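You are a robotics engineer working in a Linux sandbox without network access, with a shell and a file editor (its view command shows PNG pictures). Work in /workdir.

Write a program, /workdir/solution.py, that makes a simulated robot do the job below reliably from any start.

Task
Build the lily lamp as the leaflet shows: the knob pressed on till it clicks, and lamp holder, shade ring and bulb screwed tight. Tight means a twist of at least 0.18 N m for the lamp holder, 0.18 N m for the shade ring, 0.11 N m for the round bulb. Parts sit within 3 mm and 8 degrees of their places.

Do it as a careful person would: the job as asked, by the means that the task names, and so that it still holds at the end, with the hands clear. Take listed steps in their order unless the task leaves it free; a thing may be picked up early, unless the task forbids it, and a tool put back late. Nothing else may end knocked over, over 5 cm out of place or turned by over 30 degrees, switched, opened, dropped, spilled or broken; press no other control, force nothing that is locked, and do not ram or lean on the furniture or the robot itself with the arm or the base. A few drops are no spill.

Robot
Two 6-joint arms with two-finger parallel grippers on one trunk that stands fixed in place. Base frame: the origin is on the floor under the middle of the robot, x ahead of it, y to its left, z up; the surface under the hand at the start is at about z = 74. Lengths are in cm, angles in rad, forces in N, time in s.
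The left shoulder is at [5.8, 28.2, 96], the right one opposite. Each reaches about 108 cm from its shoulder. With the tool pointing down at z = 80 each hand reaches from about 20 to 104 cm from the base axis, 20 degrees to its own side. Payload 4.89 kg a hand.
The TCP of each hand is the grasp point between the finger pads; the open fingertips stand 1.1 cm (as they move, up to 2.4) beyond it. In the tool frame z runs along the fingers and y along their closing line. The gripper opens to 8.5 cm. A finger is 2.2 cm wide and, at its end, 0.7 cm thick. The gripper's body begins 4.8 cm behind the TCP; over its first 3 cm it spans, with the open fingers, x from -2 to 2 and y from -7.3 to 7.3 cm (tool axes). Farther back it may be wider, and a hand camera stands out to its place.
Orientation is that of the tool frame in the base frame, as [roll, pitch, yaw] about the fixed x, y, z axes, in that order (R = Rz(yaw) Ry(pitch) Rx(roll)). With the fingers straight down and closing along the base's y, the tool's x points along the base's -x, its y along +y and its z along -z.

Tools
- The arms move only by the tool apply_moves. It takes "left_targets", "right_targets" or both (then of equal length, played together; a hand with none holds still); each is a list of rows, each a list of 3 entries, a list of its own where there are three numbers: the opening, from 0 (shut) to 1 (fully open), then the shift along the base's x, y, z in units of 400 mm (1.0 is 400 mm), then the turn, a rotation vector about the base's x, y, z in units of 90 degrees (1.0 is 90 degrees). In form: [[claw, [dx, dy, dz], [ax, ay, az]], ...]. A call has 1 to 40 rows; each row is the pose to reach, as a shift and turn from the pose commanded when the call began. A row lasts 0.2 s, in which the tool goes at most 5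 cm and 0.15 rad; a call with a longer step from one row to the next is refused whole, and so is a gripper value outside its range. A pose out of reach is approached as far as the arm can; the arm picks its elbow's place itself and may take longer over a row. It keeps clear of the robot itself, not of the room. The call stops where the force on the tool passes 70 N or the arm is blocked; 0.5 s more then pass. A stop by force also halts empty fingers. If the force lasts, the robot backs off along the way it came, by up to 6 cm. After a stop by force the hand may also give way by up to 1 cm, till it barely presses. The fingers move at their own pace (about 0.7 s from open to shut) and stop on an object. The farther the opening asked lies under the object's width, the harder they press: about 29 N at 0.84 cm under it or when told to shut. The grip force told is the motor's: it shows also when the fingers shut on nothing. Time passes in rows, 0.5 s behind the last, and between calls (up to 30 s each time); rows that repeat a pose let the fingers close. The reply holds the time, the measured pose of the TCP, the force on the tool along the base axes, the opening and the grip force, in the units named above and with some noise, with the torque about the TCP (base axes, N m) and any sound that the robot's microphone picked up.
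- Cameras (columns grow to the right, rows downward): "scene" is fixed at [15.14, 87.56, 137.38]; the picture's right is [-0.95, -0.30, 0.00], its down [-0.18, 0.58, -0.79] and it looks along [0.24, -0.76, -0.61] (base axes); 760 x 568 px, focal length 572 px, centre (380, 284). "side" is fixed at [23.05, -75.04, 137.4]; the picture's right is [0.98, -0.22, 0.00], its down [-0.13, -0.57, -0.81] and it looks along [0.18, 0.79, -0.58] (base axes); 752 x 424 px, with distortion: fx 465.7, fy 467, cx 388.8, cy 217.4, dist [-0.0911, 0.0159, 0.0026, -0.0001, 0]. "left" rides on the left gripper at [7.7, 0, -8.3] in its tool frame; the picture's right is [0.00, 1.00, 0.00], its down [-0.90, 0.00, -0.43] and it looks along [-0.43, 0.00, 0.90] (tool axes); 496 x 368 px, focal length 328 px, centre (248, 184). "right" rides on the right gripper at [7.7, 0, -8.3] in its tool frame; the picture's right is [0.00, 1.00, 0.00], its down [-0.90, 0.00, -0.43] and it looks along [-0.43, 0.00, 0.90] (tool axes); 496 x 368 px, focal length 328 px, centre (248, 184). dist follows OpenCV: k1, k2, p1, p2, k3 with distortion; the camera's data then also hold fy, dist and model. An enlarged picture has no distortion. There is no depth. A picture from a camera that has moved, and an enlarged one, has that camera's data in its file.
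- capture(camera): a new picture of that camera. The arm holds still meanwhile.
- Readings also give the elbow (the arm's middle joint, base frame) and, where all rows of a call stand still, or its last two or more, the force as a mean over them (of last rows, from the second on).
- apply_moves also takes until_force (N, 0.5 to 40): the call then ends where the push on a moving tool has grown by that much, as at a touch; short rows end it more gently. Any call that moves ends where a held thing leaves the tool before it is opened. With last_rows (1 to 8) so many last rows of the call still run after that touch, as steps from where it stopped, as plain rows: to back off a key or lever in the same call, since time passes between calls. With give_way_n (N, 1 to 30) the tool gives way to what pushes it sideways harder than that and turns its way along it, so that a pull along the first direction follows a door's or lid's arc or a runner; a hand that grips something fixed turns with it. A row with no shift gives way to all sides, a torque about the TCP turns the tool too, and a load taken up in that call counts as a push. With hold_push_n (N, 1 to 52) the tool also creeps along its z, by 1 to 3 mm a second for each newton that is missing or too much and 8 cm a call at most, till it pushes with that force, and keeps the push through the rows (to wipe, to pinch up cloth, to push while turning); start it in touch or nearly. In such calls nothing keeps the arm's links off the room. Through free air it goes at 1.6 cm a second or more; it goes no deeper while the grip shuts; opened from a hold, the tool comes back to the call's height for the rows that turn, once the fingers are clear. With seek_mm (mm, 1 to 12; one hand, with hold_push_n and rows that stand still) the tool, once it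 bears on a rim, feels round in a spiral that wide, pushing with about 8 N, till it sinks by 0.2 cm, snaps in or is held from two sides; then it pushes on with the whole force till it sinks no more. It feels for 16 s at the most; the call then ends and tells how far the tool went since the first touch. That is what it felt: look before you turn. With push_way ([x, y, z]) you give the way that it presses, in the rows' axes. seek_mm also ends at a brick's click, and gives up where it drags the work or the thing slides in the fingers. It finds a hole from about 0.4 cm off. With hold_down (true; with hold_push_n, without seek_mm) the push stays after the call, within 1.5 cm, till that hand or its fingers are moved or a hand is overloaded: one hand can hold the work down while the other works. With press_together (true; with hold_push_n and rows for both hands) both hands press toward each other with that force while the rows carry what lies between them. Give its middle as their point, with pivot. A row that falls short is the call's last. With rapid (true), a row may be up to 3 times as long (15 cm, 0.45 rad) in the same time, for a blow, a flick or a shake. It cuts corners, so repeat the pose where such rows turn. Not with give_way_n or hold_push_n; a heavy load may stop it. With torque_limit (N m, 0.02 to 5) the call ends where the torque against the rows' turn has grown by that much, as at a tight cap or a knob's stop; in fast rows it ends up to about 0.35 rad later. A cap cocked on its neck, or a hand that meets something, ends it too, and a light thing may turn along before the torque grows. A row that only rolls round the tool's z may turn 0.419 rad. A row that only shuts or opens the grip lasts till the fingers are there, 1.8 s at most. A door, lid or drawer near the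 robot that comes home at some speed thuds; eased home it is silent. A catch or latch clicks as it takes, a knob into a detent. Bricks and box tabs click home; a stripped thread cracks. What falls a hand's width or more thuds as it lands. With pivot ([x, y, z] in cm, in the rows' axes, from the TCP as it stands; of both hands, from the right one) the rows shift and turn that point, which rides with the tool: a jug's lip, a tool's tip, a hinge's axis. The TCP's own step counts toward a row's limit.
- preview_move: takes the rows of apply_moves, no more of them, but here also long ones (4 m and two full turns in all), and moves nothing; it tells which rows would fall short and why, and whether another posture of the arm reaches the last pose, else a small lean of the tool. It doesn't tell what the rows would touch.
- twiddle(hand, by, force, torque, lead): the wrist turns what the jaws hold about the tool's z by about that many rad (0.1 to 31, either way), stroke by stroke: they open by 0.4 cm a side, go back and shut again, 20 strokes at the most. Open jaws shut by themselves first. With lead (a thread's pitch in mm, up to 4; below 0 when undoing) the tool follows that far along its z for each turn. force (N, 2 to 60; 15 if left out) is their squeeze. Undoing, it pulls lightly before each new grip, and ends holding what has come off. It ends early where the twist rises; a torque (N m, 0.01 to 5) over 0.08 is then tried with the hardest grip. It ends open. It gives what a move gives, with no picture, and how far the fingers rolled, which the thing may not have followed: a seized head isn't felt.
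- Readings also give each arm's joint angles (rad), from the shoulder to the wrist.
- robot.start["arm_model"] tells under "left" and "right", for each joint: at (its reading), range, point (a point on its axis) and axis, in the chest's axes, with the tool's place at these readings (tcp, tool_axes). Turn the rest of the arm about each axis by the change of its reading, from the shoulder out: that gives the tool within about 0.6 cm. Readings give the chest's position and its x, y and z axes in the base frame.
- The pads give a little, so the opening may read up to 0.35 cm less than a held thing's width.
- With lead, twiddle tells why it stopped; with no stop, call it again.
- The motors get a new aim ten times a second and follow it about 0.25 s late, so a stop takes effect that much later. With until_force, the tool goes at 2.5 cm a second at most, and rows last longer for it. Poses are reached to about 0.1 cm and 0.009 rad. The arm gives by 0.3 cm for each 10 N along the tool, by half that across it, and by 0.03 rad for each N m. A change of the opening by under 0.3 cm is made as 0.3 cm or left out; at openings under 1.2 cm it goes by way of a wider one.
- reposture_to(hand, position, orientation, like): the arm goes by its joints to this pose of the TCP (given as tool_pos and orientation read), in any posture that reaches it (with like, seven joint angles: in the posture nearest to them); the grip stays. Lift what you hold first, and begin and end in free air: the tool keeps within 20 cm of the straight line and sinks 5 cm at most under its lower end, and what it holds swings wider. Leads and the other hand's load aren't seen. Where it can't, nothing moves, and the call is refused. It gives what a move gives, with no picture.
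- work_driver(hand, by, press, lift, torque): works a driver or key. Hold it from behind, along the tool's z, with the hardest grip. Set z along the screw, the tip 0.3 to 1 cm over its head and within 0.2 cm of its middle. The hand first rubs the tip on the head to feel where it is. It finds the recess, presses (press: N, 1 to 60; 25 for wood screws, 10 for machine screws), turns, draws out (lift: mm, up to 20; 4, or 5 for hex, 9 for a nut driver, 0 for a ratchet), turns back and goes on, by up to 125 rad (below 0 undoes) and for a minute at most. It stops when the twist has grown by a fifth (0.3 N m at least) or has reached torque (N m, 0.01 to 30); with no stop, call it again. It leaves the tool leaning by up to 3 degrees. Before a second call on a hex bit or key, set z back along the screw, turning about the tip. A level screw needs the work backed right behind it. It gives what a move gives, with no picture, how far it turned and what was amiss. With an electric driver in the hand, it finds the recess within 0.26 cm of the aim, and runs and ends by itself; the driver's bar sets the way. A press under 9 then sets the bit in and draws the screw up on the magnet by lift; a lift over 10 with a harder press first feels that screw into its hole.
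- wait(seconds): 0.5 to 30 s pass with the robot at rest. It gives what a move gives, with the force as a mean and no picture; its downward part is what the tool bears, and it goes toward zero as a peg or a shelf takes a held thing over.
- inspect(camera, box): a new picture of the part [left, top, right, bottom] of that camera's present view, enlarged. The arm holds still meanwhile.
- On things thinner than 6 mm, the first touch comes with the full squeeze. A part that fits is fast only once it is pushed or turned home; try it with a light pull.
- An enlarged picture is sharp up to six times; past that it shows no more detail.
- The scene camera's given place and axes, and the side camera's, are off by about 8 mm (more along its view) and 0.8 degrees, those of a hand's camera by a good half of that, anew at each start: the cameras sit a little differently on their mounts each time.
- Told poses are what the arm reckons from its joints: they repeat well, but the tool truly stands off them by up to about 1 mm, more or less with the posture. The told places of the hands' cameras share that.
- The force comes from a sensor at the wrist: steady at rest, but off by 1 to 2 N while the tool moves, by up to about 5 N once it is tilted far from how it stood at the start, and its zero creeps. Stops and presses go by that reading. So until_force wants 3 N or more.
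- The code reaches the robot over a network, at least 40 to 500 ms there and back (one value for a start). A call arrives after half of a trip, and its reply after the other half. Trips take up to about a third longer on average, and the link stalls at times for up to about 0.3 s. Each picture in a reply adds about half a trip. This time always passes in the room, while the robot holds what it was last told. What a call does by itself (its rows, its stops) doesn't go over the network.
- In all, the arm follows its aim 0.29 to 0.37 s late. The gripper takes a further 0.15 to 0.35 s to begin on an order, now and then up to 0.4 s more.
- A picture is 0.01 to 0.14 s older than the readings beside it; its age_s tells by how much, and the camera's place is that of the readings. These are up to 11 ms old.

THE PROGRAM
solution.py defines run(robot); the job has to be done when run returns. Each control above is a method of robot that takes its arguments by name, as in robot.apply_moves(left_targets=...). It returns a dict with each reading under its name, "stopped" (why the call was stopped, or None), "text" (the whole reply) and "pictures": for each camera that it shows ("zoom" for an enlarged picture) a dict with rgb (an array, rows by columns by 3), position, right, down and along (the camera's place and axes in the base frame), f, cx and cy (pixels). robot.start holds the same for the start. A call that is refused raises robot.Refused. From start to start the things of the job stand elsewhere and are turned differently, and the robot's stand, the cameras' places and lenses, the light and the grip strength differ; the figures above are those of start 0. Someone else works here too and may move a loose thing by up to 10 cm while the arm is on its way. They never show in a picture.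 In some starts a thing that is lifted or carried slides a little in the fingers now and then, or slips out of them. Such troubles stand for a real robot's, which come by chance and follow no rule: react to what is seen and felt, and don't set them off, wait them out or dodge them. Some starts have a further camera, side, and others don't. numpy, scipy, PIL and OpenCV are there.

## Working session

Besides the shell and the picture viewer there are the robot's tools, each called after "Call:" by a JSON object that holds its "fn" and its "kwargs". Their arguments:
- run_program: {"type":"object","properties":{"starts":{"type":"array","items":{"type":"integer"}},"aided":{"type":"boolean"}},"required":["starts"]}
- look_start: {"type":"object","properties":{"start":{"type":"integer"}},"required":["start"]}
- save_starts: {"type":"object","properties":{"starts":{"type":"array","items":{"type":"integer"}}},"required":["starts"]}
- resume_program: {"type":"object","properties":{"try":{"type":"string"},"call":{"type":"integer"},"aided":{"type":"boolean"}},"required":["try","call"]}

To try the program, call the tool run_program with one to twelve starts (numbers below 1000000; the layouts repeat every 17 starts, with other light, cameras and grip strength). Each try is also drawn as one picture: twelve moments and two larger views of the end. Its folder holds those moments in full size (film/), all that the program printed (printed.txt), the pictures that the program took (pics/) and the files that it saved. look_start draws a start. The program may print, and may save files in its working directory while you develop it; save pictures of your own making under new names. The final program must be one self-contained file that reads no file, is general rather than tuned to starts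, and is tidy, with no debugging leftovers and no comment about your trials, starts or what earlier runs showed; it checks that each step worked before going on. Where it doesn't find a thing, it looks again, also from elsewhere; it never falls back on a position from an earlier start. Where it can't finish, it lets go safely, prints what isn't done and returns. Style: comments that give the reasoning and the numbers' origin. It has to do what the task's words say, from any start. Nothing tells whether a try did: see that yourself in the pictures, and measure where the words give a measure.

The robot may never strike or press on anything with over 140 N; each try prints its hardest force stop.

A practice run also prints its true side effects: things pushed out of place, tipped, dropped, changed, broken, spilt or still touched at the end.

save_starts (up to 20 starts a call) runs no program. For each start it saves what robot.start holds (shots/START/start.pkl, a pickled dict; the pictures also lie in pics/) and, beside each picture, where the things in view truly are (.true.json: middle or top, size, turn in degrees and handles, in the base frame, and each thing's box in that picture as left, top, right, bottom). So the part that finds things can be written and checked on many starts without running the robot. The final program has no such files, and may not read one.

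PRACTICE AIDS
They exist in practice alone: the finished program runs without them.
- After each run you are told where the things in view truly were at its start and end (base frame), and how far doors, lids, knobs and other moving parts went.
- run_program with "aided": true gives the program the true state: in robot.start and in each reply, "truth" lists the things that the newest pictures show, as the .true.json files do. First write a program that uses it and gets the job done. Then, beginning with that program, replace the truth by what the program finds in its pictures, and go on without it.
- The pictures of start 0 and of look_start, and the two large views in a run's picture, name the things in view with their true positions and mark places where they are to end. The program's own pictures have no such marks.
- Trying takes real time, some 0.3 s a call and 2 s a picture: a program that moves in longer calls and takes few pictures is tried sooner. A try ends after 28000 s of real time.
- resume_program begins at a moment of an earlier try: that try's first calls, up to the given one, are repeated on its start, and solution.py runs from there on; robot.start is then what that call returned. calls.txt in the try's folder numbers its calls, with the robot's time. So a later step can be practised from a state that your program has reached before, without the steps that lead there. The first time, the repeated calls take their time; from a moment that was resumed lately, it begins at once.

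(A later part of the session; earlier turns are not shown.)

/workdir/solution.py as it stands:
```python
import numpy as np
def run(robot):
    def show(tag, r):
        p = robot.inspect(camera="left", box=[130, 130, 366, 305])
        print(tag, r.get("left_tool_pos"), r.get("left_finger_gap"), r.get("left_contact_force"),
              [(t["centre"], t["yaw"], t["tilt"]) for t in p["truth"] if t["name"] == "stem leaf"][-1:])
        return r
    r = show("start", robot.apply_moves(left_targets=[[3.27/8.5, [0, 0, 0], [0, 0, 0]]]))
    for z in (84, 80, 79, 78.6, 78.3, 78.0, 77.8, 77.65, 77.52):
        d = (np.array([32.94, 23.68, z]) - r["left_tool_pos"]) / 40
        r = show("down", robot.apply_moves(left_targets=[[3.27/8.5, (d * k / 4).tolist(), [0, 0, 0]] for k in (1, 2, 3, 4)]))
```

```bash
cd /workdir && cat dev/src/60_bench*
```

```text
# --------------------------------------------------------------------- the leaflet

class Step:
    """A step of the leaflet. Heights are those of the part's underside over the foot's: where it sits,
    and where it first meets a rim or its thread. A screwed part has a twist that the task asks
    for and a twist to aim at."""

    def __init__(self, kind, height, entry, yaw=0, place=(0, 0), twist=None):
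        self.kind, self.twist, self.depth = kind, twist, entry - height
        self.seat = upright((*place, height), yaw * DEG)


# The turns are read off the leaflet's view from above, relative to the knob. Screwing the holder and
# the ring takes the parts under them along by 1 to 4 degrees, so those are set a little the other way.
# The twists aim at least 0.06 N m over what is asked, four times the noise in reading them. The holder
# gets the most: ring and bulb pass their twist on to it, and if it gave way it would take the whorls round.
DRAG = 2
HOLDER_TOP = 14.2 + HOLDER.height
STEPS = [Step(KNOB, FOOT_TOP, FOOT_TOP + SHAFT_LENGTH, place=SHAFT[:2]),
         Step(SLEEVE, 2.2, ROD_TOP), Step(LEAF, 5.0, ROD_TOP, 200 + DRAG),
         Step(SLEEVE, 6.2, ROD_TOP), Step(LEAF, 9.0, ROD_TOP, 20 + DRAG),
         Step(SLEEVE, 10.2, ROD_TOP), Step(CALYX, 13.0, ROD_TOP, DRAG),
         Step(HOLDER, 14.2, 14.7, twist=(0.18, 0.34)),
         Step(LARGE, 14.8, HOLDER_TOP, DRAG), Step(MEDIUM, 16.0, HOLDER_TOP, 30 + DRAG),
         Step(SMALL, 17.2, HOLDER_TOP, DRAG),
         Step(RING, 18.4, 18.9, twist=(0.18, 0.245)), Step(BULB, 17.5, 18.35, twist=(0.11, 0.17))]

# Large parts of a plain colour are looked for first, so that they can't be taken for smaller ones.
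SEARCH_ORDER = (*WHORLS, CALYX, LEAF, BULB, HOLDER, RING, KNOB, SLEEVE)

# From here, beside its parking place, the right hand's camera can be turned on any place over the board.
LOOKOUT = np.array([46.0, -60.0, 112.0])


# ------------------------------------------------------------ looking at the bench

class Hand(Arm):
    """An arm with its camera, and with its load: a thing whose pose is told in the tool's frame."""

    def __init__(self, link, side):
        super().__init__(link, side)
        self.camera, self.load = Camera(), None
        self.home = self.rolled(pose(PARKING * self.mirror) @ FINGERS_DOWN, 0)

    def held(self, tool):
        return Thing(self.load.kind, tool @ self.load.pose)

    def look(self, at=None, half=None):
        """A picture; if a place is given, enlarged to reach half cm above and below it."""
        if at is None:
            picture = self.link.call("capture", camera=self.side)["pictures"][self.side]
        else:
            seen = carry(inverse(self.pose @ self.camera.mount), at)
            size = PICTURE_SIZE * np.clip(2 * PICTURE_FOCAL * half / seen[2] / PICTURE_SIZE[1], 1 / SHARPEST_ZOOM, 1)
            corner = np.clip((PICTURE_SIZE - size) / 2 + PICTURE_FOCAL * seen[:2] / seen[2], 0, PICTURE_SIZE - size)
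            box = np.concatenate([corner, corner + size]).astype(int).tolist()
            picture = self.link.call("inspect", camera=self.side, box=box)["pictures"]["zoom"]
        return View(self.camera, picture, self.pose, self.gap)

    def gaze(self, at, distance, bearing, slant, pixel=(248, 130)):
        """The tool's pose for a look at a place, from a bearing and so far off the upright. The
        usual pixel lies clear of the fingers, 16 degrees from their direction."""
        T = upright((0, 0, 0), bearing + np.pi) @ spin(y=16 * DEG - slant) @ FINGERS_DOWN
        ray = unit(np.append((pixel - PICTURE_SIZE / 2) / PICTURE_FOCAL, 1))
        return shift(*(at - carry(T @ self.camera.mount, distance * ray))) @ T


class Bench:
    """What is known of the board, the lamp and the loose parts, and the looks that find it out."""

    def __init__(self, link):
        self.hands = [Hand(link, side) for side in ("left", "right")]
        self.board = self.foot = None
        self.mounted = []           # the parts on the lamp, in the foot's frame
        self.loose = []
        self.sighted_by = None      # the hand that has last measured the lamp's place
        self.astray = False         # whether the lamp wasn't where it was expected

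    @property
    def lamp(self):
        return assembled(self.foot, self.mounted)

    @property
    def fixtures(self):
        return [Thing(kind, self.board @ T) for kind, T in FIXTURES]

    @property
    def stand(self):
        return self.fixtures[0]

    @property
    def coming(self):
        """The next step's part in its place, as a list. It is kept clear of, as it may already be there."""
        return [Thing(step.kind, self.foot @ step.seat) for step in STEPS[len(self.mounted):][:1]]

    def others(self, thing):
        return [other for other in self.lamp + self.coming + self.fixtures + self.loose if other is not thing]

    def around(self, thing, loose):
        """The things that may hide this one or be taken for it; not the foot, if it lies on that."""
        on_foot = int(norm((thing.middle - self.foot[:3, 3])[:2]) < FOOT_RADIUS)
        return [other for other in self.lamp[on_foot:] + self.fixtures + loose
                if other is not thing and norm(other.middle - thing.middle) < 25]

    def needed(self, kind):
        return sum(step.kind is kind for step in STEPS[len(self.mounted):])

    # ---- getting about

    def travel(self, hand, B):
        """Straight up, across and straight down to B. The way across is over the lamp's top,
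        so it stays free even if somebody has moved things. The other hand makes room first."""
        for other in self.hands:
            if other is not hand:
                self.park(other)
        self.cross(hand, B)

    def park(self, hand):
        if norm(hand.pose[:3, 3] - hand.home[:3, 3]) > 2:
            self.cross(hand, hand.home)

    def cross(self, hand, B):
        """Takes the first free way to B that is all within the arm's reach, or else the one that is most so."""
        A, room = hand.pose, Room(self.board, [], self.lamp + self.coming + self.loose)
        below = max(T[2, 3] - hand.held(T).cloud()[:, 2].min() for T in (A, B)) if hand.load else 0
        lowest = max(thing.cloud()[:, 2].max() for thing in self.lamp + self.coming) + max(below, 3) + 2

        def free(T):
            return (room.hand_room(T, hand.gap) > 1 and room.room_for(hand.solve(T)[1]) > JOINT_RADIUS
                    and (not hand.load or room.room_for(hand.held(T).cloud(0.6)) > 1))

        ways = []
        for height in lowest + np.arange(0, 25, 4):
            for (up, out), (down, back) in itertools.product(hand.climbs(A, height), hand.climbs(B, height)):
                across = hand.arc((up + out)[-1], (down + back)[-1])
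                if across and all(map(free, out + across + back)):
                    ways.append(up + out + across + (down + back)[-2::-1] + [B])
                    if all(map(hand.reaches, ways[-1])):
                        return hand.follow(ways[-1])
        if not ways:
            raise OutOfReach(f"the {hand.side} arm has no free way")
        return hand.follow(min(ways, key=lambda way: sum(not hand.reaches(T) for T in way)))

    def close_views(self, hands, at, half, marks, screens, slant):
        """Two enlarged pictures of a place by one hand, from at least 28 degrees apart. The marks should show
        past the screens; the first picture is taken near the given slant. The hand stays back where it must."""
        room, options = Room(self.board, [], self.others(None)), []
        tilts, bearings = np.arange(0, 60, 15) * DEG, np.arange(0, 360, 30) * DEG
        for hand, back, tilt, bearing in itertools.product(hands, (0, 10, 20), tilts, bearings):
            T = hand.gaze(at, max(24, 3 * half) + back, bearing, tilt)
            if hand.reaches(T):
                to_camera = inverse(T @ hand.camera.mount)
                unseen = hidden(carry(to_camera, marks), triangles_of([thing.model for thing in screens], to_camera))
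                options.append((3 * unseen.mean() + 0.06 * back + 0.02 * hand.sign * at[1], tilt, hand, T))
        views, roll = [], 0.0
        for wanted in (slant, 30 * DEG):
            options.sort(key=lambda o: o[0] + abs(o[1] - wanted) + 0.1 * abs(o[2].roll_at(o[3]) - roll))
            for _, _, hand, T in options:
                way = unit((T @ hand.camera.mount)[:3, 3] - at)
                if any(view.camera is not hand.camera or way @ unit(view.eye[:3, 3] - at) > np.cos(28 * DEG)
                       for view in views):
                    continue
                if all(room.suits(hand, X) and room.hand_room(X, hand.gap) > 2.5 for X in above(T, (0, 4, 8))):
                    with contextlib.suppress(OutOfReach):
                        self.travel(hand, T)
                        views.append(hand.look(at, half))
                        roll = hand.roll
                        break
        return views

    def side_view(self, hand, at, half):
        """A picture of what a hand holds, which the other hand takes from its own side."""
        other = next(other for other in self.hands if other is not hand)
        way = LOOKOUT * other.mirror - at
        T = other.gaze(at, norm(way), np.arctan2(way[1], way[0]), np.arccos(unit(way)[2]))
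        other.swing(T)
        view = other.look(at, half)
        other.swing(other.home)
        return view

    # ---- the first look

    def find_workplace(self):
        """Finds the board and the foot from high above, where nothing can be in the arms' way."""
        for x in (56, 44, 68):
            views = []
            for hand in self.hands:
                T = hand.gaze(np.array([x, 4 - 24 * hand.sign, BOARD_LEVEL]), 66, -hand.sign * np.pi / 2, 0)
                hand.go(raised(hand.pose, 112))
                hand.swing(T)
                views.append(hand.look())
            self.board = find_board(views)
            if self.board is not None:
                for view in views:
                    balance(view, self.board)
                self.foot = find_lamp(views, self.board, [], 0.0)
            if self.foot is not None:
                return
        raise Setback("the board with the lamp's foot isn't to be seen")

    def calibrate_camera(self, hand):
        """Six looks at the foot, at other rolls, distances, slants and places in the picture."""
        at, views = carry(self.foot, 6 * UP), []
        room = Room(self.board, [], self.lamp)
        looks = ((-2.4, 27, 16, (248, 130)), (-0.8, 36, 16, (130, 110)), (0.8, 27, 16, (330, 130)),
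                 (2.4, 36, 16, (248, 170)), (0, 30, 36, (248, 130)), (0, 30, -4, (248, 130)))
        for roll, distance, slant, pixel in looks:
            side = hand.rolled(pose(at + 20 * UP) @ FINGERS_DOWN, roll)[:3, 0]
            T = hand.gaze(at, distance, np.arctan2(side[1], side[0]), slant * DEG, pixel)
            T = raised(T, BOARD_LEVEL + ROD_TOP + 6)
            if room.suits(hand, T) and room.hand_room(T, hand.gap) > 2:
                self.travel(hand, T)
                views.append(hand.look(at, 8))
        if len(views) < 3:
            raise Setback(f"the {hand.side} arm can't get over the foot")
        foot, _ = calibrate(views, self.foot, (1.0, 0.6, 0.3, 0.15))
        foot, worth = calibrate(views, find_lamp_yaw(views, self.board, foot, []), (0.15, 0.07, 0.04))
        if worth < 0.45:
            hand.camera.mount, self.foot = NOMINAL_MOUNT, None
            raise Setback(f"the foot's pictures don't fit the {hand.side} camera")
        self.foot, self.sighted_by = foot, hand

    # ---- taking stock

    def survey(self, places, height):
        """Pictures straight down on these places of the board's frame."""
        views = []
        for x, y in places:
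            at = carry(self.board, (x, y, 0))
            hand = self.hands[int(y < 0)]
            for bearing in hand.sign * np.array([-90, 180, 90, 0]) * DEG:
                T = hand.gaze(at, height, bearing, 0)
                if hand.reaches(T):
                    self.travel(hand, T)
                    views.append(hand.look())
                    break
        return views

    def lamp_views(self, hand):
        """Close pictures that show the knob's place and the lamp's top, if any can."""
        things = self.lamp + self.coming
        top = max(ROD_TOP, *(thing.pose[2, 3] - BOARD_LEVEL + thing.kind.height for thing in things))
        marks = carry(self.foot, [SHAFT + 1.8 * UP, (0, 0, top + 0.2)])
        return self.close_views([hand], carry(self.foot, 0.5 * top * UP), 0.7 * top, marks, things, 30 * DEG)

    def sight_lamp(self, hand, screens=()):
        """Measures the lamp's place with the hand that is to work on it, so that most
        of that arm's own error cancels. Gives the pictures."""
        views, foot = self.lamp_views(hand), self.foot
        if self.astray:
            foot, _ = fit_lamp(views, foot, [], [], (1, 1, 0.01, 0.01), (1.0, 0.6, 0.3, 0.15))
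            foot = find_lamp_yaw(views, self.board, foot, self.mounted)
        foot, worth = fit_lamp(views, foot, self.mounted, [thing.model for thing in screens],
                               (0.3, 0.3, 0.003, 0.05), (0.4, 0.2, 0.1, 0.05))
        self.correct_foot(foot, len(worth) > 50 and worth.mean() > 0.4)
        self.sighted_by = hand
        return views

    def correct_foot(self, foot, fits):
        """Takes a new measure of the foot's pose. Two pictures tell its turn by the knob, and only to about
        2 degrees, far worse than the six of the calibration. So a smaller change is taken for noise."""
        self.astray = not fits
        if self.astray:
            raise Setback("the lamp isn't where it was")
        turn = wrap(yaw_of(foot) - yaw_of(self.foot))
        told = bool(self.mounted) and abs(turn) > 2.5 * DEG
        self.foot = upright((*foot[:2, 3], BOARD_LEVEL), yaw_of(self.foot) + turn * told)

    def find_threaded(self, views):
        """The next step's part if close pictures of the lamp show it there, at whatever turn; else None."""
        part, screens, best = self.coming[0], [thing.model for thing in self.lamp], (0.0, None)
        for turn in np.arange(0, part.kind.period + 1e-6, 12 * DEG):
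            seen, worth = fit_thing(Thing(part.kind, part.pose @ spin(z=turn)), views, screens,
                                    (0.1, 0.1, 0.3, 0.03, 0.03, 0.1), (0.5, 0.3, 0.15, 0.08, 0.05))
            if tilt_of(seen.pose) < 6 * DEG and norm((seen.pose - part.pose)[:2, 3]) < 0.4:
                worth += colour_share(seen, views, self.board, screens)
                best = max(best, (worth, seen), key=lambda entry: entry[0])
            if best[0] > 1.3:
                break
        return Thing(part.kind, best[1].pose, threaded=True) if best[0] > 1.0 else None

    def examine(self, guess, beside):
        """A loose part's exact pose from close by, or None if it isn't there."""
        cloud, near = guess.cloud(0.6), self.around(guess, beside)
        views = self.close_views(self.hands, guess.middle, guess.kind.shape.radius + 1.5,
                                 cloud[::len(cloud) // 30 + 1], self.lamp + near, 0.0)
        return measure(guess, views, self.board, near) if len(views) == 2 else None

    def take_stock(self):
        """Finds the lamp and measures all parts that are still to go onto it. What a
        round of pictures doesn't show is sought in the next, from other places."""
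        self.loose = []
        rounds = (([(-4, y) for y in (42, 24, 6, -6, -24, -42)], 42),
                  ([(x, y) for y in (50, 30, 12, -12, -30, -50) for x in (-16, 10)], 42),
                  ([(x, y) for y in (60, 20, -20, -60) for x in (-10, 20)], 56))
        for number, (places, height) in enumerate(rounds):
            views = self.survey(places, height)
            if number == 0:
                self.board = fit_board(views, self.board, (1.0, 0.4, 0.2))
                self.loose += filter(None, [self.find_threaded(self.find_lamp_again(views))])
            guesses = []
            for kind in SEARCH_ORDER:
                missing = self.needed(kind) - sum(thing.kind is kind for thing in self.loose)
                if missing > 0:
                    lamp = self.lamp[int(number > 0):]      # from the second round on it is also sought on the foot
                    guesses += search(views, kind, missing, self.board, lamp + self.loose + guesses)
            guesses.sort(key=lambda guess: guess.middle[1])
            while guesses:
                thing = self.examine(guesses.pop(), self.loose + guesses)
                if thing:
                    self.loose.append(thing)
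            if len(self.loose) >= len(STEPS) - len(self.mounted):
                return

    def find_lamp_again(self, views):
        """Finds the lamp in pictures from above, measures its place, and gives the close pictures of it."""
        foot = find_lamp(views, self.board, self.mounted, yaw_of(self.foot))
        if foot is None and self.astray:
            raise Setback("the lamp isn't to be seen")
        foot = self.foot if foot is None else foot      # the close pictures will tell
        hand = self.hands[int(foot[1, 3] < 0)]
        if self.astray or norm(foot[:2, 3] - self.foot[:2, 3]) > 1.5:
            self.foot, self.astray = foot, bool(self.mounted)
            if not self.mounted:    # only the calibration tells the turn as finely as the knob needs it
                self.calibrate_camera(hand)
        return self.sight_lamp(hand, self.coming)
```

```bash
cd /workdir && cat dev/src/70_build*
```

```text
# ------------------------------------------------------------------------ building

ATTEMPTS = 5        # at each step
HOVER = 3.0         # how high over its way in a held part is measured
STROKE = 2.75       # the roll on either side of a screwing stroke; 40 rows of ROW_TURN allow 2.8
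STROKE_PUSH = 4     # keeps a part on its thread, and the foot on the board
RISEN = 0.1         # a twist (N m) that is twice what a free thread takes


class Builder:
    """Takes the parts and puts them onto the lamp."""

    def __init__(self, robot):
        self.link = Link(robot)
        self.bench = Bench(self.link)
        self.tried = []         # plans that have been begun; after a setback another grip is chosen
        self.taken = None       # the part in hand, as it lay

    # ---- choosing

    def plan(self, thing, goals, straight=False):
        bench = self.bench
        rest = [other for other in bench.loose if other is not thing]
        fast = bench.lamp + bench.fixtures
        return best_plan(bench.hands, thing, goals, Room(bench.board, [thing], rest + fast),
                         Room(bench.board, fast, rest), Room(bench.board, [], bench.lamp), straight, self.tried)

    def free_spots(self, thing):
        """Three places on the board with room for a thing and the hand, roomy and near ones first."""
        bench = self.bench
        tree = cKDTree(np.vstack([other.cloud(0.6)[:, :2] for other in bench.others(thing)]))
        places = carry(bench.board, [(x, y, 0) for x in np.arange(-10, 11, 2) for y in np.arange(-36, 37, 2)])
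        room = np.minimum(tree.query(places[:, :2])[0] - thing.kind.shape.radius, 8)
        # With the tool upright an arm can't come within 28 cm of its base.
        out = np.min([norm((places - hand.base)[:, :2]) for hand in bench.hands], axis=0) > 34
        spots = []
        for i in np.argsort(0.05 * norm(places - thing.middle) - room):
            if room[i] > 1.5 and out[i] and all(norm(places[i] - spot) > 6 for spot in spots + [thing.middle]):
                spots.append(places[i])
        return spots[:3]

    def resting_poses(self, thing):
        """Ways to leave a thing, each at any turn: upright if that can be, else as it lies now. One grip
        can't right a part that is upside down, so that is laid on its side instead."""
        kind, spots, tilt = thing.kind, self.free_spots(thing), tilt_of(thing.pose)
        standing = ([Thing(kind, self.bench.stand.pose)] if kind is BULB
                    else [resting(kind, np.eye(3), spot, BOARD_LEVEL) for spot in spots])
        axes = rot((0, kind.lying, 0)) if tilt > 135 * DEG else squared(thing)[0][:3, :3]
        lying = [resting(kind, axes, spot, BOARD_LEVEL) for spot in spots if tilt > 10 * DEG]
        for left in standing + lying:
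            yield [left.swivelled(turn * UP).pose for turn in np.arange(0, 360, 15) * DEG]

    def detour(self, thing):
        """A plan that leaves a thing in the open, where it is easier to take, or None."""
        return next(filter(None, (self.plan(thing, goals) for goals in self.resting_poses(thing))), None)

    # ---- taking and putting down

    def take(self, plan):
        """Takes a part up, after a last look on the way down: somebody may have moved it."""
        bench, hand, thing = self.bench, plan.arm, plan.thing
        known = min(bench.loose, key=lambda other: norm(other.middle - thing.middle))
        self.tried.append(plan)
        hand.set_fingers(width_of(thing.kind) + PLAY)
        bench.travel(hand, way_in(plan.pick, thing.threaded)[0])
        screens = [other.model for other in bench.around(known, bench.loose)]
        view = hand.look(thing.middle, thing.kind.shape.radius + 1.5)
        seen, worth = fit_thing(thing, [view], screens, (0.2, 0.2, 0.003, 0.001, 0.001, 0.03), (0.3, 0.15, 0.08, 0.05))
        if worth < 0.4 or colour_share(seen, [view], bench.board, screens) < 0.3:
            raise Setback(f"the {thing.kind.name} isn't where it was")
        P = seen.pose @ inverse(thing.pose) @ plan.pick
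        start, near, over = way_in(P, thing.threaded)
        try:
            stopped = hand.play(hand.line(hand.pose, near, 0.5) + hand.line(near, over, 0.5) + hand.line(over, P, 0.25),
                                until_force=4)
            if stopped and norm(hand.pose[:3, 3] - P[:3, 3]) > 0.25:
                raise Setback(f"the hand touched something on its way to the {thing.kind.name}")
            held = inverse(hand.pose) @ seen.pose
            hand.set_fingers(0)
            if abs(hand.gap - width_of(thing.kind)) > 0.3:
                hand.set_fingers(width_of(thing.kind) + PLAY)
                raise Setback(f"the fingers didn't get the {thing.kind.name}")
            hand.load, self.taken = Thing(thing.kind, shift(y=-carry(held, grip_centre(thing.kind))[1]) @ held), thing
            bench.loose.remove(known)
        finally:
            back = over if norm(hand.pose[:3, 3] - P[:3, 3]) < 2 else hand.pose
            hand.follow(hand.line(hand.pose, back, 0.7) + hand.line(back, start, 2))

    @staticmethod
    def check_grip(hand, kind):
        if hand.gap < width_of(kind) - 0.4:
            hand.load = None
            raise Setback(f"the {kind.name} isn't between the fingers")

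    def measure_load(self, hand):
        """Measures how the part sits in the fingers: it may have slid or swung since it was taken."""
        bench, part = self.bench, hand.held(hand.pose)
        self.check_grip(hand, part.kind)
        own = hand.look(part.middle, part.kind.shape.radius + 1)
        side = bench.side_view(hand, part.middle, part.kind.shape.radius + 1)
        seen, worth = fit_load(part, own, side, [thing.model for thing in bench.lamp + [bench.stand]])
        if worth < 0.35:
            raise Setback(f"the {part.kind.name} doesn't sit in the fingers as it was taken")
        hand.load = Thing(part.kind, inverse(own.tool) @ seen.pose)

    def lower(self, hand, goal, depth=0.0):
        """Brings the held part down till it touches at a goal that lies so deep under a rim that
        it has to pass. Tells whether it got past the rim.

        A stop takes effect a quarter of a second late, so the steps are short where a touch is
        expected: the foot tips over at 4 N sideways on the rod's top. The bores leave less play
        than the arm's own error, so a part that catches on the rim is felt in."""
        kind = hand.load.kind

        def height():
            return hand.held(hand.pose).pose[2, 3] - goal[2, 3]

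        def sink(to, force, step):
            touched = height() > to and hand.feel(to - height(), force, step)
            self.check_grip(hand, kind)
            return touched

        hand.go(raised(goal @ inverse(hand.load.pose), hand.pose[2, 3]))
        if depth and (sink(depth + 0.5, 3.5, 0.4) or sink(depth - 0.7, 3.5, 0.1)):
            if height() > depth + 0.5:      # that isn't the rim, so nothing may be forced
                return False
            if kind is KNOB:    # it is tight from the shaft's top on, and clicks at 10 to 20 N
                sink(-2.2, 25, 0.1)
                if self.link.clicked:
                    return True
            else:
                hand.seek(4)
            self.measure_load(hand)     # a part that swings in the fingers feels as if it sank
            if height() > depth - 0.45 or tilt_of(hand.held(hand.pose).pose) > 12 * DEG:
                return False
        sink(0.5, 10 if depth else 3.5, 0.4)
        return sink(-0.7, 4, 0.1)

    @staticmethod
    def release(hand, kind):
        """Opens the fingers and draws them straight up."""
        hand.set_fingers(width_of(kind) + PLAY)
        hand.load = None
        hand.go(shift(z=3) @ hand.pose, 1.0)

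    def depth_of(self, goal):
        """How deep a place to leave a part lies under a rim: only the bulb's stand has one."""
        return STAND.height if norm(goal[:3, 3] - self.bench.stand.pose[:3, 3]) < 1 else 0.0

    def move_aside(self, plan):
        """Moves a part to another place on the board, or the bulb into its stand."""
        bench, hand, kind, depth = self.bench, plan.arm, plan.thing.kind, self.depth_of(plan.goal)
        self.take(plan)
        bench.travel(hand, shift(z=depth + HOVER) @ plan.goal @ inverse(hand.load.pose))
        self.measure_load(hand)
        if not self.lower(hand, plan.goal, depth):
            raise Setback(f"the {kind.name} doesn't go into its stand")
        self.release(hand, kind)
        thing = bench.examine(Thing(kind, plan.goal), bench.loose)
        if thing is None:
            raise Setback(f"the {kind.name} isn't where it was put down")
        bench.loose.append(thing)

    def put_down(self, hand):
        """Leaves the held part at the first free place that its grip allows, or else where it came from."""
        bench, kind = self.bench, hand.load.kind
        room = Room(bench.board, bench.fixtures, bench.lamp + bench.loose)
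        places = (next((goal for goal in goals if room.allows(hand, goal)), None)
                  for goals in self.resting_poses(self.taken))
        for goal in itertools.chain((goal for goal in places if goal is not None), [self.taken.pose]):
            with contextlib.suppress(OutOfReach):
                bench.travel(hand, shift(z=self.depth_of(goal) + HOVER) @ goal @ inverse(hand.load.pose))
                if self.lower(hand, goal, self.depth_of(goal)):
                    return self.release(hand, kind)
        raise Setback(f"there is no place to put the {kind.name} down")

    def empty_hands(self):
        for hand in self.bench.hands:
            if hand.load:
                hand.set_fingers(0)
                if hand.gap > width_of(hand.load.kind) - 0.4:
                    self.put_down(hand)
            hand.load = None
            if hand.opening == 0:
                hand.set_fingers(hand.gap + PLAY)

    # ---- pressing and screwing

    def press(self, hand, step):
        """Presses the knob home with shut fingertips, as it would only slide between the pads."""
        bench = self.bench
        top, room = carry(bench.foot @ step.seat, KNOB.height * UP), Room(bench.board, bench.lamp[:1], bench.loose)
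        # The tool leans a little, so that only one edge of the fingertips meets the knob's middle.
        poses = [pose(top) @ spin(z=way) @ spin(y=lean) @ FINGERS_DOWN @ shift(x=1.1 * np.sign(lean), z=-tip_reach(0))
                 for lean in (10 * DEG, -10 * DEG, 20 * DEG, -20 * DEG) for way in np.arange(0, 360, 30) * DEG]
        poses = [T for T in poses if room.suits(hand, T) and room.way_room(above(T), 0) > 1]
        if not poses:
            raise Setback("the knob can't be reached from above")
        hand.set_fingers(0)
        bench.travel(hand, shift(z=1.5) @ poses[0])
        # Push fits take up to 30 N, under which the arm gives 1 to 2 cm.
        hand.feel(-4.5, 35, 0.1)
        hand.go(shift(z=3) @ hand.pose, 1.0)

    @staticmethod
    def turn_about(hand, centre, angle, **options):
        """Turns the tool about the upright through a centre, clockwise from above for a positive angle."""
        start, count = hand.pose, int(np.ceil(abs(angle) / ROW_TURN))
        return hand.play([pose(centre) @ spin(z=-angle * (i + 1) / count) @ pose(-centre) @ start
                          for i in range(count)], **options)

    def stroke(self, hand, centre):
        """Turns as far as the wrist goes, under a light push. Tells whether the twist has risen."""
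        return bool(self.turn_about(hand, centre, STROKE - hand.roll, hold_push_n=STROKE_PUSH, torque_limit=RISEN))

    def start_thread(self, hand, step, goal):
        """Sets the held part onto its thread and turns it. Tells whether it then withstands a pull
        of 5 N, half of what would lift the lamp."""
        entry = shift(z=step.depth) @ goal
        # A part that stands on the rim instead would be thrown off by the turning.
        if not self.lower(hand, entry) or abs(hand.held(hand.pose).pose[2, 3] - entry[2, 3]) > 0.4:
            return False
        self.stroke(hand, goal[:3, 3])
        self.check_grip(hand, step.kind)
        return hand.feel(0.8, STROKE_PUSH + 5, 0.1)

    def tighten(self, hand, step, centre):
        """Grips, and turns in small steps with a reading at rest after each, since a stop by torque
        comes up to 0.35 rad late. Gives the greatest twist, as a mean of three readings."""
        zero = np.mean([self.link.call("wait", seconds=0.5)[f"{hand.side}_moment"][2] for _ in range(4)])
        hand.set_fingers(0)
        # The foot slips on the board at 0.3 N m; this push of about 8 N nearly doubles that.
        hand.play([shift(z=-0.25) @ hand.pose])
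        readings, twists = [0.0, 0.0], []
        for _ in range(45):
            self.turn_about(hand, centre, 0.028)
            readings.append(hand.read("moment")[2] - zero)
            twists.append(np.mean(readings[-3:]))
            # If it hasn't risen for ten steps, the fingers are slipping, or the part isn't down yet.
            if twists[-1] > step.twist[1] or (len(twists) > 15 and twists[-1] < twists[-11] + 0.02):
                break
        return max(twists)

    def screw(self, hand, step):
        """Turns a part down in strokes till the twist rises, and tightens it. The threads take up to five turns."""
        kind, seat, risen = step.kind, self.bench.foot @ step.seat, False
        T = seat @ grip(kind, 0, 0, GRIPS[kind][1][0] + 0.2, False)
        if norm(hand.pose[:3, 3] - T[:3, 3]) > 5:
            hand.set_fingers(width_of(kind) + PLAY)
            self.bench.travel(hand, hand.rolled(shift(z=3) @ T, -STROKE))
        for _ in range(10):
            hand.set_fingers(width_of(kind) + PLAY)
            hand.go(hand.rolled(T, hand.roll), 0.5)
            hand.twist(-STROKE - hand.roll)
            hand.go(hand.rolled(T, -STROKE))
            twist = self.tighten(hand, step, seat[:3, 3]) if risen else 0.0
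            if twist > step.twist[0] + 0.04:
                return self.release(hand, kind)
            if twist < RISEN:       # a part that is nearly tight gets only a new grip; a stroke would overdo it
                hand.set_fingers(0)
                self.check_grip(hand, kind)
                risen = self.stroke(hand, seat[:3, 3])
        raise Setback(f"the {kind.name} doesn't get tight")

    # ---- the steps

    def plan_step(self, step):
        """The best way to do a step. If there is none, the part or a neighbour is first moved aside."""
        bench = self.bench
        for _ in range(4):
            things = [thing for thing in bench.loose if thing.kind is step.kind]
            things = [thing for thing in things if thing.threaded] or things
            if not things:
                raise Setback(f"the {step.kind.name} isn't to be seen")
            plans = [self.plan(thing, alike(step.kind, bench.foot @ step.seat), bool(step.twist)) for thing in things]
            if any(plans):
                return min(filter(None, plans), key=lambda plan: plan.cost)
            gaps = {other: cKDTree(things[0].cloud(0.6)).query(other.cloud(0.6))[0].min() for other in bench.loose}
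            neighbours = [other for other in sorted(gaps, key=gaps.get) if gaps[other] < 6 and other not in things]
            plan = next(filter(None, map(self.detour, things + neighbours)), None)
            if plan is None:
                break
            self.move_aside(plan)
        self.tried.clear()
        raise Setback(f"the {step.kind.name} can't be taken as it lies")

    def aim_at_lamp(self, hand, step):
        """A last look past the held part, from almost the posture in which it goes on."""
        bench = self.bench
        view = hand.look(carry(bench.foot, 0.5 * (step.seat[2, 3] + step.depth) * UP), 8)
        foot, worth = fit_lamp([view], bench.foot, bench.mounted, [hand.held(hand.pose).model],
                               (0.1, 0.1, 0.003, 0.001), (0.2, 0.1, 0.05))
        if len(worth) > 50:
            bench.correct_foot(foot, worth.mean() > 0.3)

    def put_on(self, step):
        """Takes a step's part and leaves it on the lamp. Gives the hand that did it."""
        bench = self.bench
        plan = self.plan_step(step)
        hand, seat = plan.arm, inverse(bench.foot) @ plan.goal
        if step.kind is KNOB:       # only the calibration tells the foot's turn finely enough to hit the shaft
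            bench.calibrate_camera(hand)
        elif bench.sighted_by is not hand:
            bench.sight_lamp(hand)
        self.take(plan)
        planned = hand.load.pose
        if step.twist:
            seat = seat @ spin(z=hand.roll_at(bench.foot @ seat @ inverse(hand.load.pose)) + STROKE)
        for _ in range(3):
            bench.travel(hand, shift(z=step.depth + HOVER) @ bench.foot @ seat @ inverse(hand.load.pose))
            self.measure_load(hand)
            self.aim_at_lamp(hand, step)
            goal = bench.foot @ seat
            # If the part has slid or swung in the fingers, these go where they weren't planned to:
            # they may stand out under the ring, say, and would take the whorl there round with them.
            slip, room = inverse(planned) @ hand.load.pose, Room(bench.board, bench.lamp + bench.fixtures, bench.loose)
            if (norm(slip[:3, 3]) > 0.3 or tilt_of(slip) > 8 * DEG) and not room.allows(hand, shift(z=0.4) @ goal):
                raise Setback(f"the {step.kind.name} has moved too far in the fingers")
            if self.start_thread(hand, step, goal) if step.twist else self.lower(hand, goal, step.depth):
                self.release(hand, step.kind)
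                return hand
        raise Setback(f"the {step.kind.name} doesn't go on")

    def mount(self, step):
        """Does one step of the leaflet and checks it in close pictures."""
        bench, kind = self.bench, step.kind
        # A part that may already be fast on the lamp is never lifted again: the lamp would come along.
        begun = [thing for thing in bench.loose if thing.threaded and (step.twist or kind is KNOB)]
        if begun:
            hand = bench.sighted_by
            bench.loose.remove(begun[0])
        else:
            self.link.clicked = False
            hand = self.put_on(step)
        if step.twist:
            self.screw(hand, step)
            bench.sighted_by = None     # the foot may have gone along a little
        elif kind is KNOB and not self.link.clicked:
            self.press(hand, step)
        self.confirm(hand, step)
        bench.mounted.append(Thing(kind, step.seat))

    def confirm(self, hand, step):
        """Looks whether a step's part sits within a part of what the task allows: 3 mm and 8 degrees."""
        bench, kind = self.bench, step.kind
        part = bench.find_threaded(bench.lamp_views(hand))
        if part is None:
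            raise Setback(f"the {kind.name} isn't on the lamp")
        off = inverse(bench.foot @ step.seat) @ part.pose
        if abs(off[2, 3]) > 0.25 or (kind.period and abs(wrap(yaw_of(off), kind.period)) > 4 * DEG):
            raise Setback(f"the {kind.name} doesn't sit right")
        return part

    def get_ready(self):
        bench = self.bench
        self.empty_hands()
        if bench.foot is None:
            bench.find_workplace()
        for hand in bench.hands:
            if hand.camera.mount is NOMINAL_MOUNT:
                bench.calibrate_camera(hand)
        bench.take_stock()

    def step_back(self):
        """Takes the hands well away from the lamp, and tells which petals a last look finds turned."""
        bench, hand = self.bench, self.bench.hands[0]
        self.empty_hands()
        if bench.foot is None:
            return []
        bench.park(hand)
        things = bench.lamp
        views = bench.close_views([hand], carry(bench.foot, 12 * UP), 15, carry(bench.foot, [SHAFT]), things, 45 * DEG)
        turned_off = []
        for part in things[1:]:
            if part.kind in WHORLS:
                screens = [other.model for other in things if other is not part]
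                seen, _ = fit_thing(part, views, screens, (0.1, 0.1, 0.1, 0.01, 0.01, 0.2), (0.8, 0.4, 0.2, 0.1))
                if abs(yaw_of(inverse(part.pose) @ seen.pose) + DRAG * DEG) > 8 * DEG:
                    turned_off.append(part.kind.name)
        return turned_off

    def build(self):
        """Goes through the steps. After a setback it frees its hands and looks at everything anew."""
        bench, setbacks = self.bench, [0] * len(STEPS)
        while len(bench.mounted) < len(STEPS) and max(setbacks) < ATTEMPTS:
            try:
                self.get_ready()
                while len(bench.mounted) < len(STEPS):
                    self.mount(STEPS[len(bench.mounted)])
            except MISHAPS as setback:
                setbacks[len(bench.mounted)] += 1
                print(f"Step {len(bench.mounted) + 1}: {setback}.")
        left = [step.kind.name for step in STEPS[len(bench.mounted):]]
        try:
            left += [f"{name} (turned too far)" for name in self.step_back()]
        except MISHAPS as setback:
            print(f"While clearing the hands: {setback}.")
        print("Not done: " + ", ".join(left) + "." if left else "The lamp is built.")


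def run(robot):
    Builder(robot).build()
```

```bash
cd /workdir && cat dev/debug.py dev/mk.py dev/ed.py; ls; ls runs 2>/dev/null | tail -20
```

```text
# ======================= DEV ONLY =======================
import pickle, time, traceback, os, sys
np.set_printoptions(precision=2, suppress=True, linewidth=200)
KN={'stem sleeve':SLEEVE,'stem leaf':LEAF,'green star calyx':CALYX,'large petal whorl':LARGE,'medium petal whorl':MEDIUM,'small petal whorl':SMALL,'lamp holder':HOLDER,'shade ring':RING,'round bulb':BULB,'dimmer knob':KNOB,'lamp foot':FOOT}
KINDS={k.name:k for k in list(KN.values())+[STAND,PEG]}
class DBG: n=0; t=0; truth={}; last=[]; shots=[]; states={}; f=None; job=None; tag=''; events=[]
def log(*a):
    if DBG.f is None: DBG.f=open('log.txt','w')
    print('%4d %6.1f'%(DBG.n,DBG.t),*[('%.2f'%x if isinstance(x,(float,np.floating)) else x) for x in a],file=DBG.f,flush=True)
_print=print
def print(*a,**k):
    if 'file' not in k: log('PRINT',*a)
    _print(*a,**k)
def box_mid(th):
    k=th.kind
    return carry(th.pose,[{LEAF:4.05,CALYX:0.52}.get(k,0),0,{LEAF:1.3,LARGE:1.9,MEDIUM:2.2,SMALL:2.4,FOOT:7.5}.get(k,k.shape.middle[2] if k is not CALYX else 0.6)])
def vs(th,truth=None):
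    c=[t for t in (DBG.last if truth is None else truth) if KN.get(t['name']) is th.kind]
    if not c: return 'no truth'
    t=min(c,key=lambda t:norm(box_mid(th)-t['centre'])); k=th.kind
    if k is CALYX: th=min([Thing(k,T) for T in alike(k,th.pose)],key=lambda o:norm(box_mid(o)-t['centre']))
    return 'err %s tilt %.0f/%d'%(box_mid(th)-t['centre'],tilt_of(th.pose)/DEG,t['tilt'])+(' yawerr %.1f'%(wrap(yaw_of(th.pose)-t['yaw']*DEG,k.period)/DEG) if k.period else '')
_call=Link.call
def call(self,name,**a):
    try: r=_call(self,name,**a)
    finally: DBG.n+=1
    DBG.t=r.get('t',DBG.t)
    if r.get('truth'): DBG.last=r['truth']
    if r.get('heard'): log('  heard',r['heard'])
    if r.get('stopped') and 'grew' not in r['stopped'] and 'as much as was asked' not in r['stopped']: log('  stopped',r['stopped'])
    return r
Link.call=call
def wrapm(cls,name,after=None,before=None):
    f=getattr(cls,name)
    def g(*a,**k):
        old=DBG.tag
        if name not in('look','feel','play','turn_about'): DBG.tag=name
        pre=before(*a,**k) if before else None
        try: r=f(*a,**k)
        finally: DBG.tag=old
        if after: after(r,pre,*a,**k)
        return r
    setattr(cls,name,g)
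def flat(things): return [(t.kind.name,t.pose) for t in things]
def state():
    b=DBG.job.bench
    return dict(board=b.board,foot=b.foot,mounted=flat(b.mounted),loose=flat(b.loose),sighted=b.sighted_by and b.sighted_by.side,
                cams={h.side:dict(vars(h.camera)) for h in b.hands},loads={h.side:h.load and flat([h.load])[0] for h in b.hands},opening={h.side:h.opening for h in b.hands},taken=DBG.job.taken and flat([DBG.job.taken]))
def restore(job,s):
    b=job.bench; b.board,b.foot=s['board'],s['foot']; un=lambda l:[Thing(KINDS[n],T) for n,T in l]
    b.mounted,b.loose=un(s['mounted']),un(s['loose']); job.taken=un(s['taken'])[0] if isinstance(s['taken'],list) else None
    for h in b.hands:
        vars(h.camera).update(s['cams'][h.side]); h.load=s['loads'][h.side] and un([s['loads'][h.side]])[0]; h.opening=s['opening'][h.side]
        if h.side==s['sighted']: b.sighted_by=h
def after_look(v,pre,hand,*a,**k):
    DBG.shots.append(dict(n=DBG.n,tag=DBG.tag,side=hand.side,tool=v.tool,gap=v.gap,f=v.focal,c=v.centre+0.5,truth=DBG.last,state=state(),poses={h.side:(h.pose,h.gap) for h in DBG.job.bench.hands}))
wrapm(Hand,'look',after_look)
def mark(label):
    DBG.states[DBG.n]=state(); log('==',label)
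wrapm(Bench,'find_workplace',lambda r,p,b:log('board',b.board[:2,3],yaw_of(b.board)/DEG,'foot',b.foot[:2,3]))
wrapm(Bench,'calibrate_camera',lambda r,p,b,h:log('calib',h.side,(inverse(NOMINAL_MOUNT)@h.camera.mount)[:3,3],rotvec(inverse(NOMINAL_MOUNT)@h.camera.mount)/DEG,vs(b.lamp[0])))
wrapm(Bench,'examine',lambda r,p,b,g,*a:log('examine',g.kind.name,g.middle,'->',r and r.middle,r and 'tilt %.0f'%(tilt_of(r.pose)/DEG),r and vs(r)))
wrapm(Bench,'take_stock',lambda r,p,b,*a:log('stock',len(b.loose),'+',len(b.mounted)),lambda b,*a:mark('take_stock'))
wrapm(Bench,'survey'); wrapm(Builder,'step_back',None,lambda j:mark('step_back'))
wrapm(Bench,'sight_lamp',lambda r,p,b,h,*a:log('  sight',h.side,'moved',b.foot[:2,3]-p[:2,3],wrap(yaw_of(b.foot)-yaw_of(p))/DEG,vs(b.lamp[0])),lambda b,h,*a:b.foot)
wrapm(Bench,'lamp_views'); wrapm(Bench,'side_view')
wrapm(Bench,'find_threaded',lambda r,*a:log('  threaded',r and vs(r)))
wrapm(Builder,'put_down',None,lambda j,h:mark('put_down'))
wrapm(Builder,'press',lambda r,p,j,h,s:log('  pressed',j.link.clicked),lambda j,h,s:mark('press'))
wrapm(Builder,'screw',None,lambda j,h,s:mark('screw'))
wrapm(Builder,'mount',None,lambda j,s:mark('mount %d %s'%(len(j.bench.mounted),s.kind.name)))
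def lean(T): return '%.0f'%(lean_of(T)/DEG)
wrapm(Builder,'take',lambda r,p,j,pl:log('  took gap',pl.arm.gap),lambda j,p:log('  take',p.thing.kind.name,p.arm.side,p.thing.middle,'lean',lean(p.pick),lean(p.goal@inverse(p.thing.pose)@p.pick),'cost',p.cost))
wrapm(Builder,'move_aside',None,lambda j,p:log('  move_aside',p.goal[:3,3],'tilt',tilt_of(p.goal)/DEG))
def after_load(r,old,j,h):
    c=grip_centre(old.kind); log('  load moved',carry(h.load.pose,c)-carry(old.pose,c),rotvec(h.load.pose@inverse(old.pose))/DEG,'old',vs(Thing(old.kind,h.pose@old.pose)),'new',vs(h.held(h.pose)))
wrapm(Builder,'measure_load',after_load,lambda j,h:h.load)
wrapm(Builder,'aim_at_lamp',lambda r,p,j,h,s:log('  aim moved',j.bench.foot[:2,3]-p[:2,3],wrap(yaw_of(j.bench.foot)-yaw_of(p))/DEG,vs(j.bench.lamp[0])),lambda j,h,s:j.bench.foot)
def felt(r,p,h,*a,**k):
    log('    feel' if len(a)>1 else '    seek',r,np.array(a),'bottom',(h.held(h.pose).pose if h.load else h.pose)[:3,3]-DBG.job.bench.foot[:3,3],'F',h.read('contact_force'),'' if len(a)>1 else h.link.readings['text'].split('chest axes')[-1].split('\n',1)[-1][:300].replace('\n',' | '))
wrapm(Arm,'feel',felt); wrapm(Arm,'seek',felt)
def turned_log(r,p,h,c,angle,*a,**k):
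    if abs(angle)>0.1: log('    turn',bool(r),'roll',h.roll,'z',p-BOARD_LEVEL,h.pose[2,3]-BOARD_LEVEL,'F',h.read('contact_force'),'M',h.read('moment'),'gap',h.gap)
    else: DBG.events.append(float(h.read('moment')[2]))
wrapm(Builder,'turn_about',turned_log,lambda h,*a,**k:h.pose[2,3]); Builder.turn_about=staticmethod(Builder.turn_about)
def after_screw(*a): log('    ramp',np.array(DBG.events)); DBG.events=[]
wrapm(Builder,'tighten',after_screw)
wrapm(Builder,'confirm',lambda r,p,j,h,s:log('  confirm seen',vs(r),'SEAT',vs(Thing(s.kind,j.bench.foot@s.seat))))
_fit_thing=fit_thing
def fit_thing(thing,views,*a,**k):
    r=_fit_thing(thing,views,*a,**k)
    if DBG.tag in('take','measure_load','find_threaded','step_back'): log('    fit',DBG.tag,'worth',r[1],'shift',r[0].middle-thing.middle,'turn',rotvec(r[0].pose@inverse(thing.pose))/DEG)
    return r
_fit_load=fit_load
def fit_load(*a,**k):
    r=_fit_load(*a,**k); log('    fit_load worth',r[1]); return r
_fit_lamp=fit_lamp
def fit_lamp(*a,**k):
    r=_fit_lamp(*a,**k); log('    fit_lamp n',len(r[1]),'worth',r[1].mean() if len(r[1]) else 0.); return r
_colour_share=colour_share
def colour_share(*a,**k):
    r=_colour_share(*a,**k); log('    colour',float(r)); return r
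_follow=Arm.follow
def follow(self,path):
    try: _follow(self,path)
    except Setback as e: log('  FOLLOW',e,path[-1][:3,3],self.pose[:3,3],self.link.readings['text'].split('chest axes')[-1][-300:].replace('\n',' | ')); raise
Arm.follow=follow
_init=Builder.__init__
def init(self,robot): _init(self,robot); DBG.job=self
Builder.__init__=init
_run=run
def run(robot):
    try:
        if 'RESUME' in globals():
            d=pickle.loads(RESUME[0]); DBG.n=RESUME[1]
            job=Builder(robot); restore(job,d); resumed(job)
        else: _run(robot)
    except Exception: log(traceback.format_exc()); _print(traceback.format_exc()[-300:])
    finally:
        log('END',np.array(DBG.events)); pickle.dump(dict(shots=DBG.shots,states=DBG.states),open('dbg.pkl','wb'))
def resumed(job):
    ready=job.get_ready
    def skip(): job.get_ready=ready
    job.get_ready=skip; job.build()
# python dev/mk.py [final | RUN CALL [extra.py]]  -> solution.py
import sys,glob,pickle
s=''.join(open(f).read() for f in sorted(glob.glob('/workdir/dev/src/*.py')))
a=sys.argv[1:]
if a[:1]!=['final']:
    s+=open('/workdir/dev/debug.py').read()
    if len(a)>=2:
        d=pickle.load(open(f'/workdir/runs/{a[0]}/dbg.pkl','rb'))['states'][int(a[1])]
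        s+='\nRESUME=(%r,%d)\n'%(pickle.dumps(d),int(a[1]))
    for f in a:
        if f.endswith('.py'): s+=open(f).read()
open('/workdir/solution.py','w').write(s); compile(s,'s','exec')
def sub(f,a,b):
    f='/workdir/dev/src/'+f if '/' not in f else f
    s=open(f).read(); assert s.count(a)==1,(f,s.count(a),a); open(f,'w').write(s.replace(a,b))
def span(f,a,b,new):
    f='/workdir/dev/src/'+f
    s=open(f).read(); assert s.count(a)==1,(f,s.count(a),a); i=s.index(a); j=s.index(b,i+1) if b else len(s); open(f,'w').write(s[:i]+new+s[j:])
dev
pics
runs
shots
solution.py
start0
v
027_start51
027_start52
027_start53
027_start54
027_start55
027_start56
027_start57
027_start58
027_start59
027_start60
028_start61
028_start62
028_start63
028_start64
028_start65
028_start66
028_start67
029_start63
030_start63
031_start63
```

```bash
cd /workdir && cp -r dev/src dev/src_ctx8 && ls runs/028_start63 runs/031_start63 runs/031_start63/pics | head -80; cat runs/028_start63/printed.txt; sed -n 195,240p runs/028_start63/calls.txt | cut -c1-260; cat dev/x_stop5.py; cat dev/summ.py; cat dev/t43.py
```

```text
runs/028_start63:
calls.txt
film
film.png
pics
printed.txt
solution.py

runs/031_start63:
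calls.txt
film
film.png
pics
printed.txt
solution.py

runs/031_start63/pics:
254_zoom.json
254_zoom.png
256_zoom.json
256_zoom.png
258_zoom.json
258_zoom.png
260_zoom.json
260_zoom.png
263_zoom.json
263_zoom.png
265_zoom.json
265_zoom.png
267_zoom.json
267_zoom.png
269_zoom.json
269_zoom.png
271_zoom.json
271_zoom.png
273_zoom.json
273_zoom.png
275_zoom.json
275_zoom.png
Step 5: the leaf isn't on the lamp.
Step 5: the leaf isn't to be seen.
Step 5: the leaf can't be taken as it lies.
Step 5: the leaf isn't to be seen.
Step 5: the leaf isn't to be seen.
Not done: leaf, sleeve, calyx, lamp holder, large whorl, medium whorl, small whorl, shade ring, bulb.
195 537.3 s inspect
196 538.9 s apply_moves
197 541.4 s apply_moves
198 545.1 s apply_moves
199 550.0 s apply_moves
200 552.5 s apply_moves
201 554.3 s apply_moves
202 556.2 s apply_moves
203 561.4 s apply_moves
204 561.8 s inspect
205 565.5 s apply_moves
206 565.8 s inspect
207 568.2 s apply_moves
208 571.5 s apply_moves
209 571.8 s inspect
210 579.2 s apply_moves
211 581.1 s apply_moves
212 584.1 s apply_moves
213 587.4 s apply_moves
214 587.7 s inspect
215 593.0 s apply_moves
216 593.3 s inspect
217 598.6 s apply_moves
218 601.3 s inspect
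219 603.6 s apply_moves
220 606.5 s apply_moves
221 608.6 s apply_moves
222 609.0 s inspect
223 614.3 s apply_moves
224 614.6 s inspect
225 619.9 s apply_moves
226 621.6 s inspect
227 623.4 s apply_moves
228 625.7 s apply_moves
229 628.0 s apply_moves
230 633.8 s apply_moves
231 634.2 s inspect
232 639.5 s apply_moves
233 639.8 s inspect
234 645.1 s apply_moves
235 647.3 s apply_moves
236 649.2 s apply_moves
237 650.9 s apply_moves
238 652.8 s apply_moves
239 656.2 s apply_moves
240 656.5 s inspect

_mount5=Builder.mount
def mount5(j,s):
    if len(j.bench.mounted)>=5: raise SystemError('stop')
    _mount5(j,s)
Builder.mount=mount5
ATTEMPTS=1
# python dev/summ.py 021 : one block per run
import sys,glob,re,pickle,numpy as np
for run in sorted(glob.glob(f'/workdir/runs/{sys.argv[1]}_*'),key=lambda r:int(r.split('start')[-1])):
    try: L=open(run+'/log.txt').read().split('\n')
    except OSError: print(run,open(run+'/printed.txt').read()); continue
    n=int(run.split('start')[-1]); print('#',run.split('/')[-1],'layout',n%17,L[-2][:14],'seeks',sum(' seek ' in l for l in L),'aside',sum('move_aside' in l for l in L),'press',sum('== press' in l for l in L),
      'ramps',[ '%.2f/%d'%(np.mean([float(x) for x in m.split()[-3:]]),len(m.split())) for m in re.findall(r'ramp \[([^\]]*)\]','\n'.join(L)) if m.strip()])
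    for l in L:
        if 'PRINT' in l and 'is built' not in l or 'Error' in l or 'Traceback' in l or ('heard' in l and 'snap' not in l) or ('stopped' in l and 'sank' not in l): print('   ',l[:170])
    d=pickle.load(open(run+'/dbg.pkl','rb')); seen={}
    for s in d['shots']:
        for t in s['truth']: seen[t['name']]=t
    if 'lamp foot' in seen:
        f=seen['lamp foot']['yaw']; w=lambda n,p,o:round((seen[n]['yaw']-f-o+p/2)%p-p/2) if n in seen else None
        print('    foot',f,'calyx',w('green star calyx',72,0),'whorls',w('large petal whorl',60,0),w('medium petal whorl',60,30),w('small petal whorl',60,0),'z',[seen[n]['centre'][2] for n in('dimmer knob','lamp holder','shade ring','round bulb') if n in seen])
exec(open('/workdir/dev/rv.py').read())
np.set_printoptions(precision=2,suppress=True)
def cases(run):
    S=rv(run); ns=list(S)
    for a,b in zip(ns,ns[1:]):
        if S[b]['tag']=='side_view': yield S[a],S[b]
if __name__=='__main__':
    ims=[]
    for a,b in list(cases('026_start35'))[::-1][:20]:
        ims.append(overlay(b.view,[a.held.model,(hand_shape(round(a['gap'],1),True),a['tool'])],'%d %s'%(b['n'],a.held.kind.name)))
    mont(ims,4)
```

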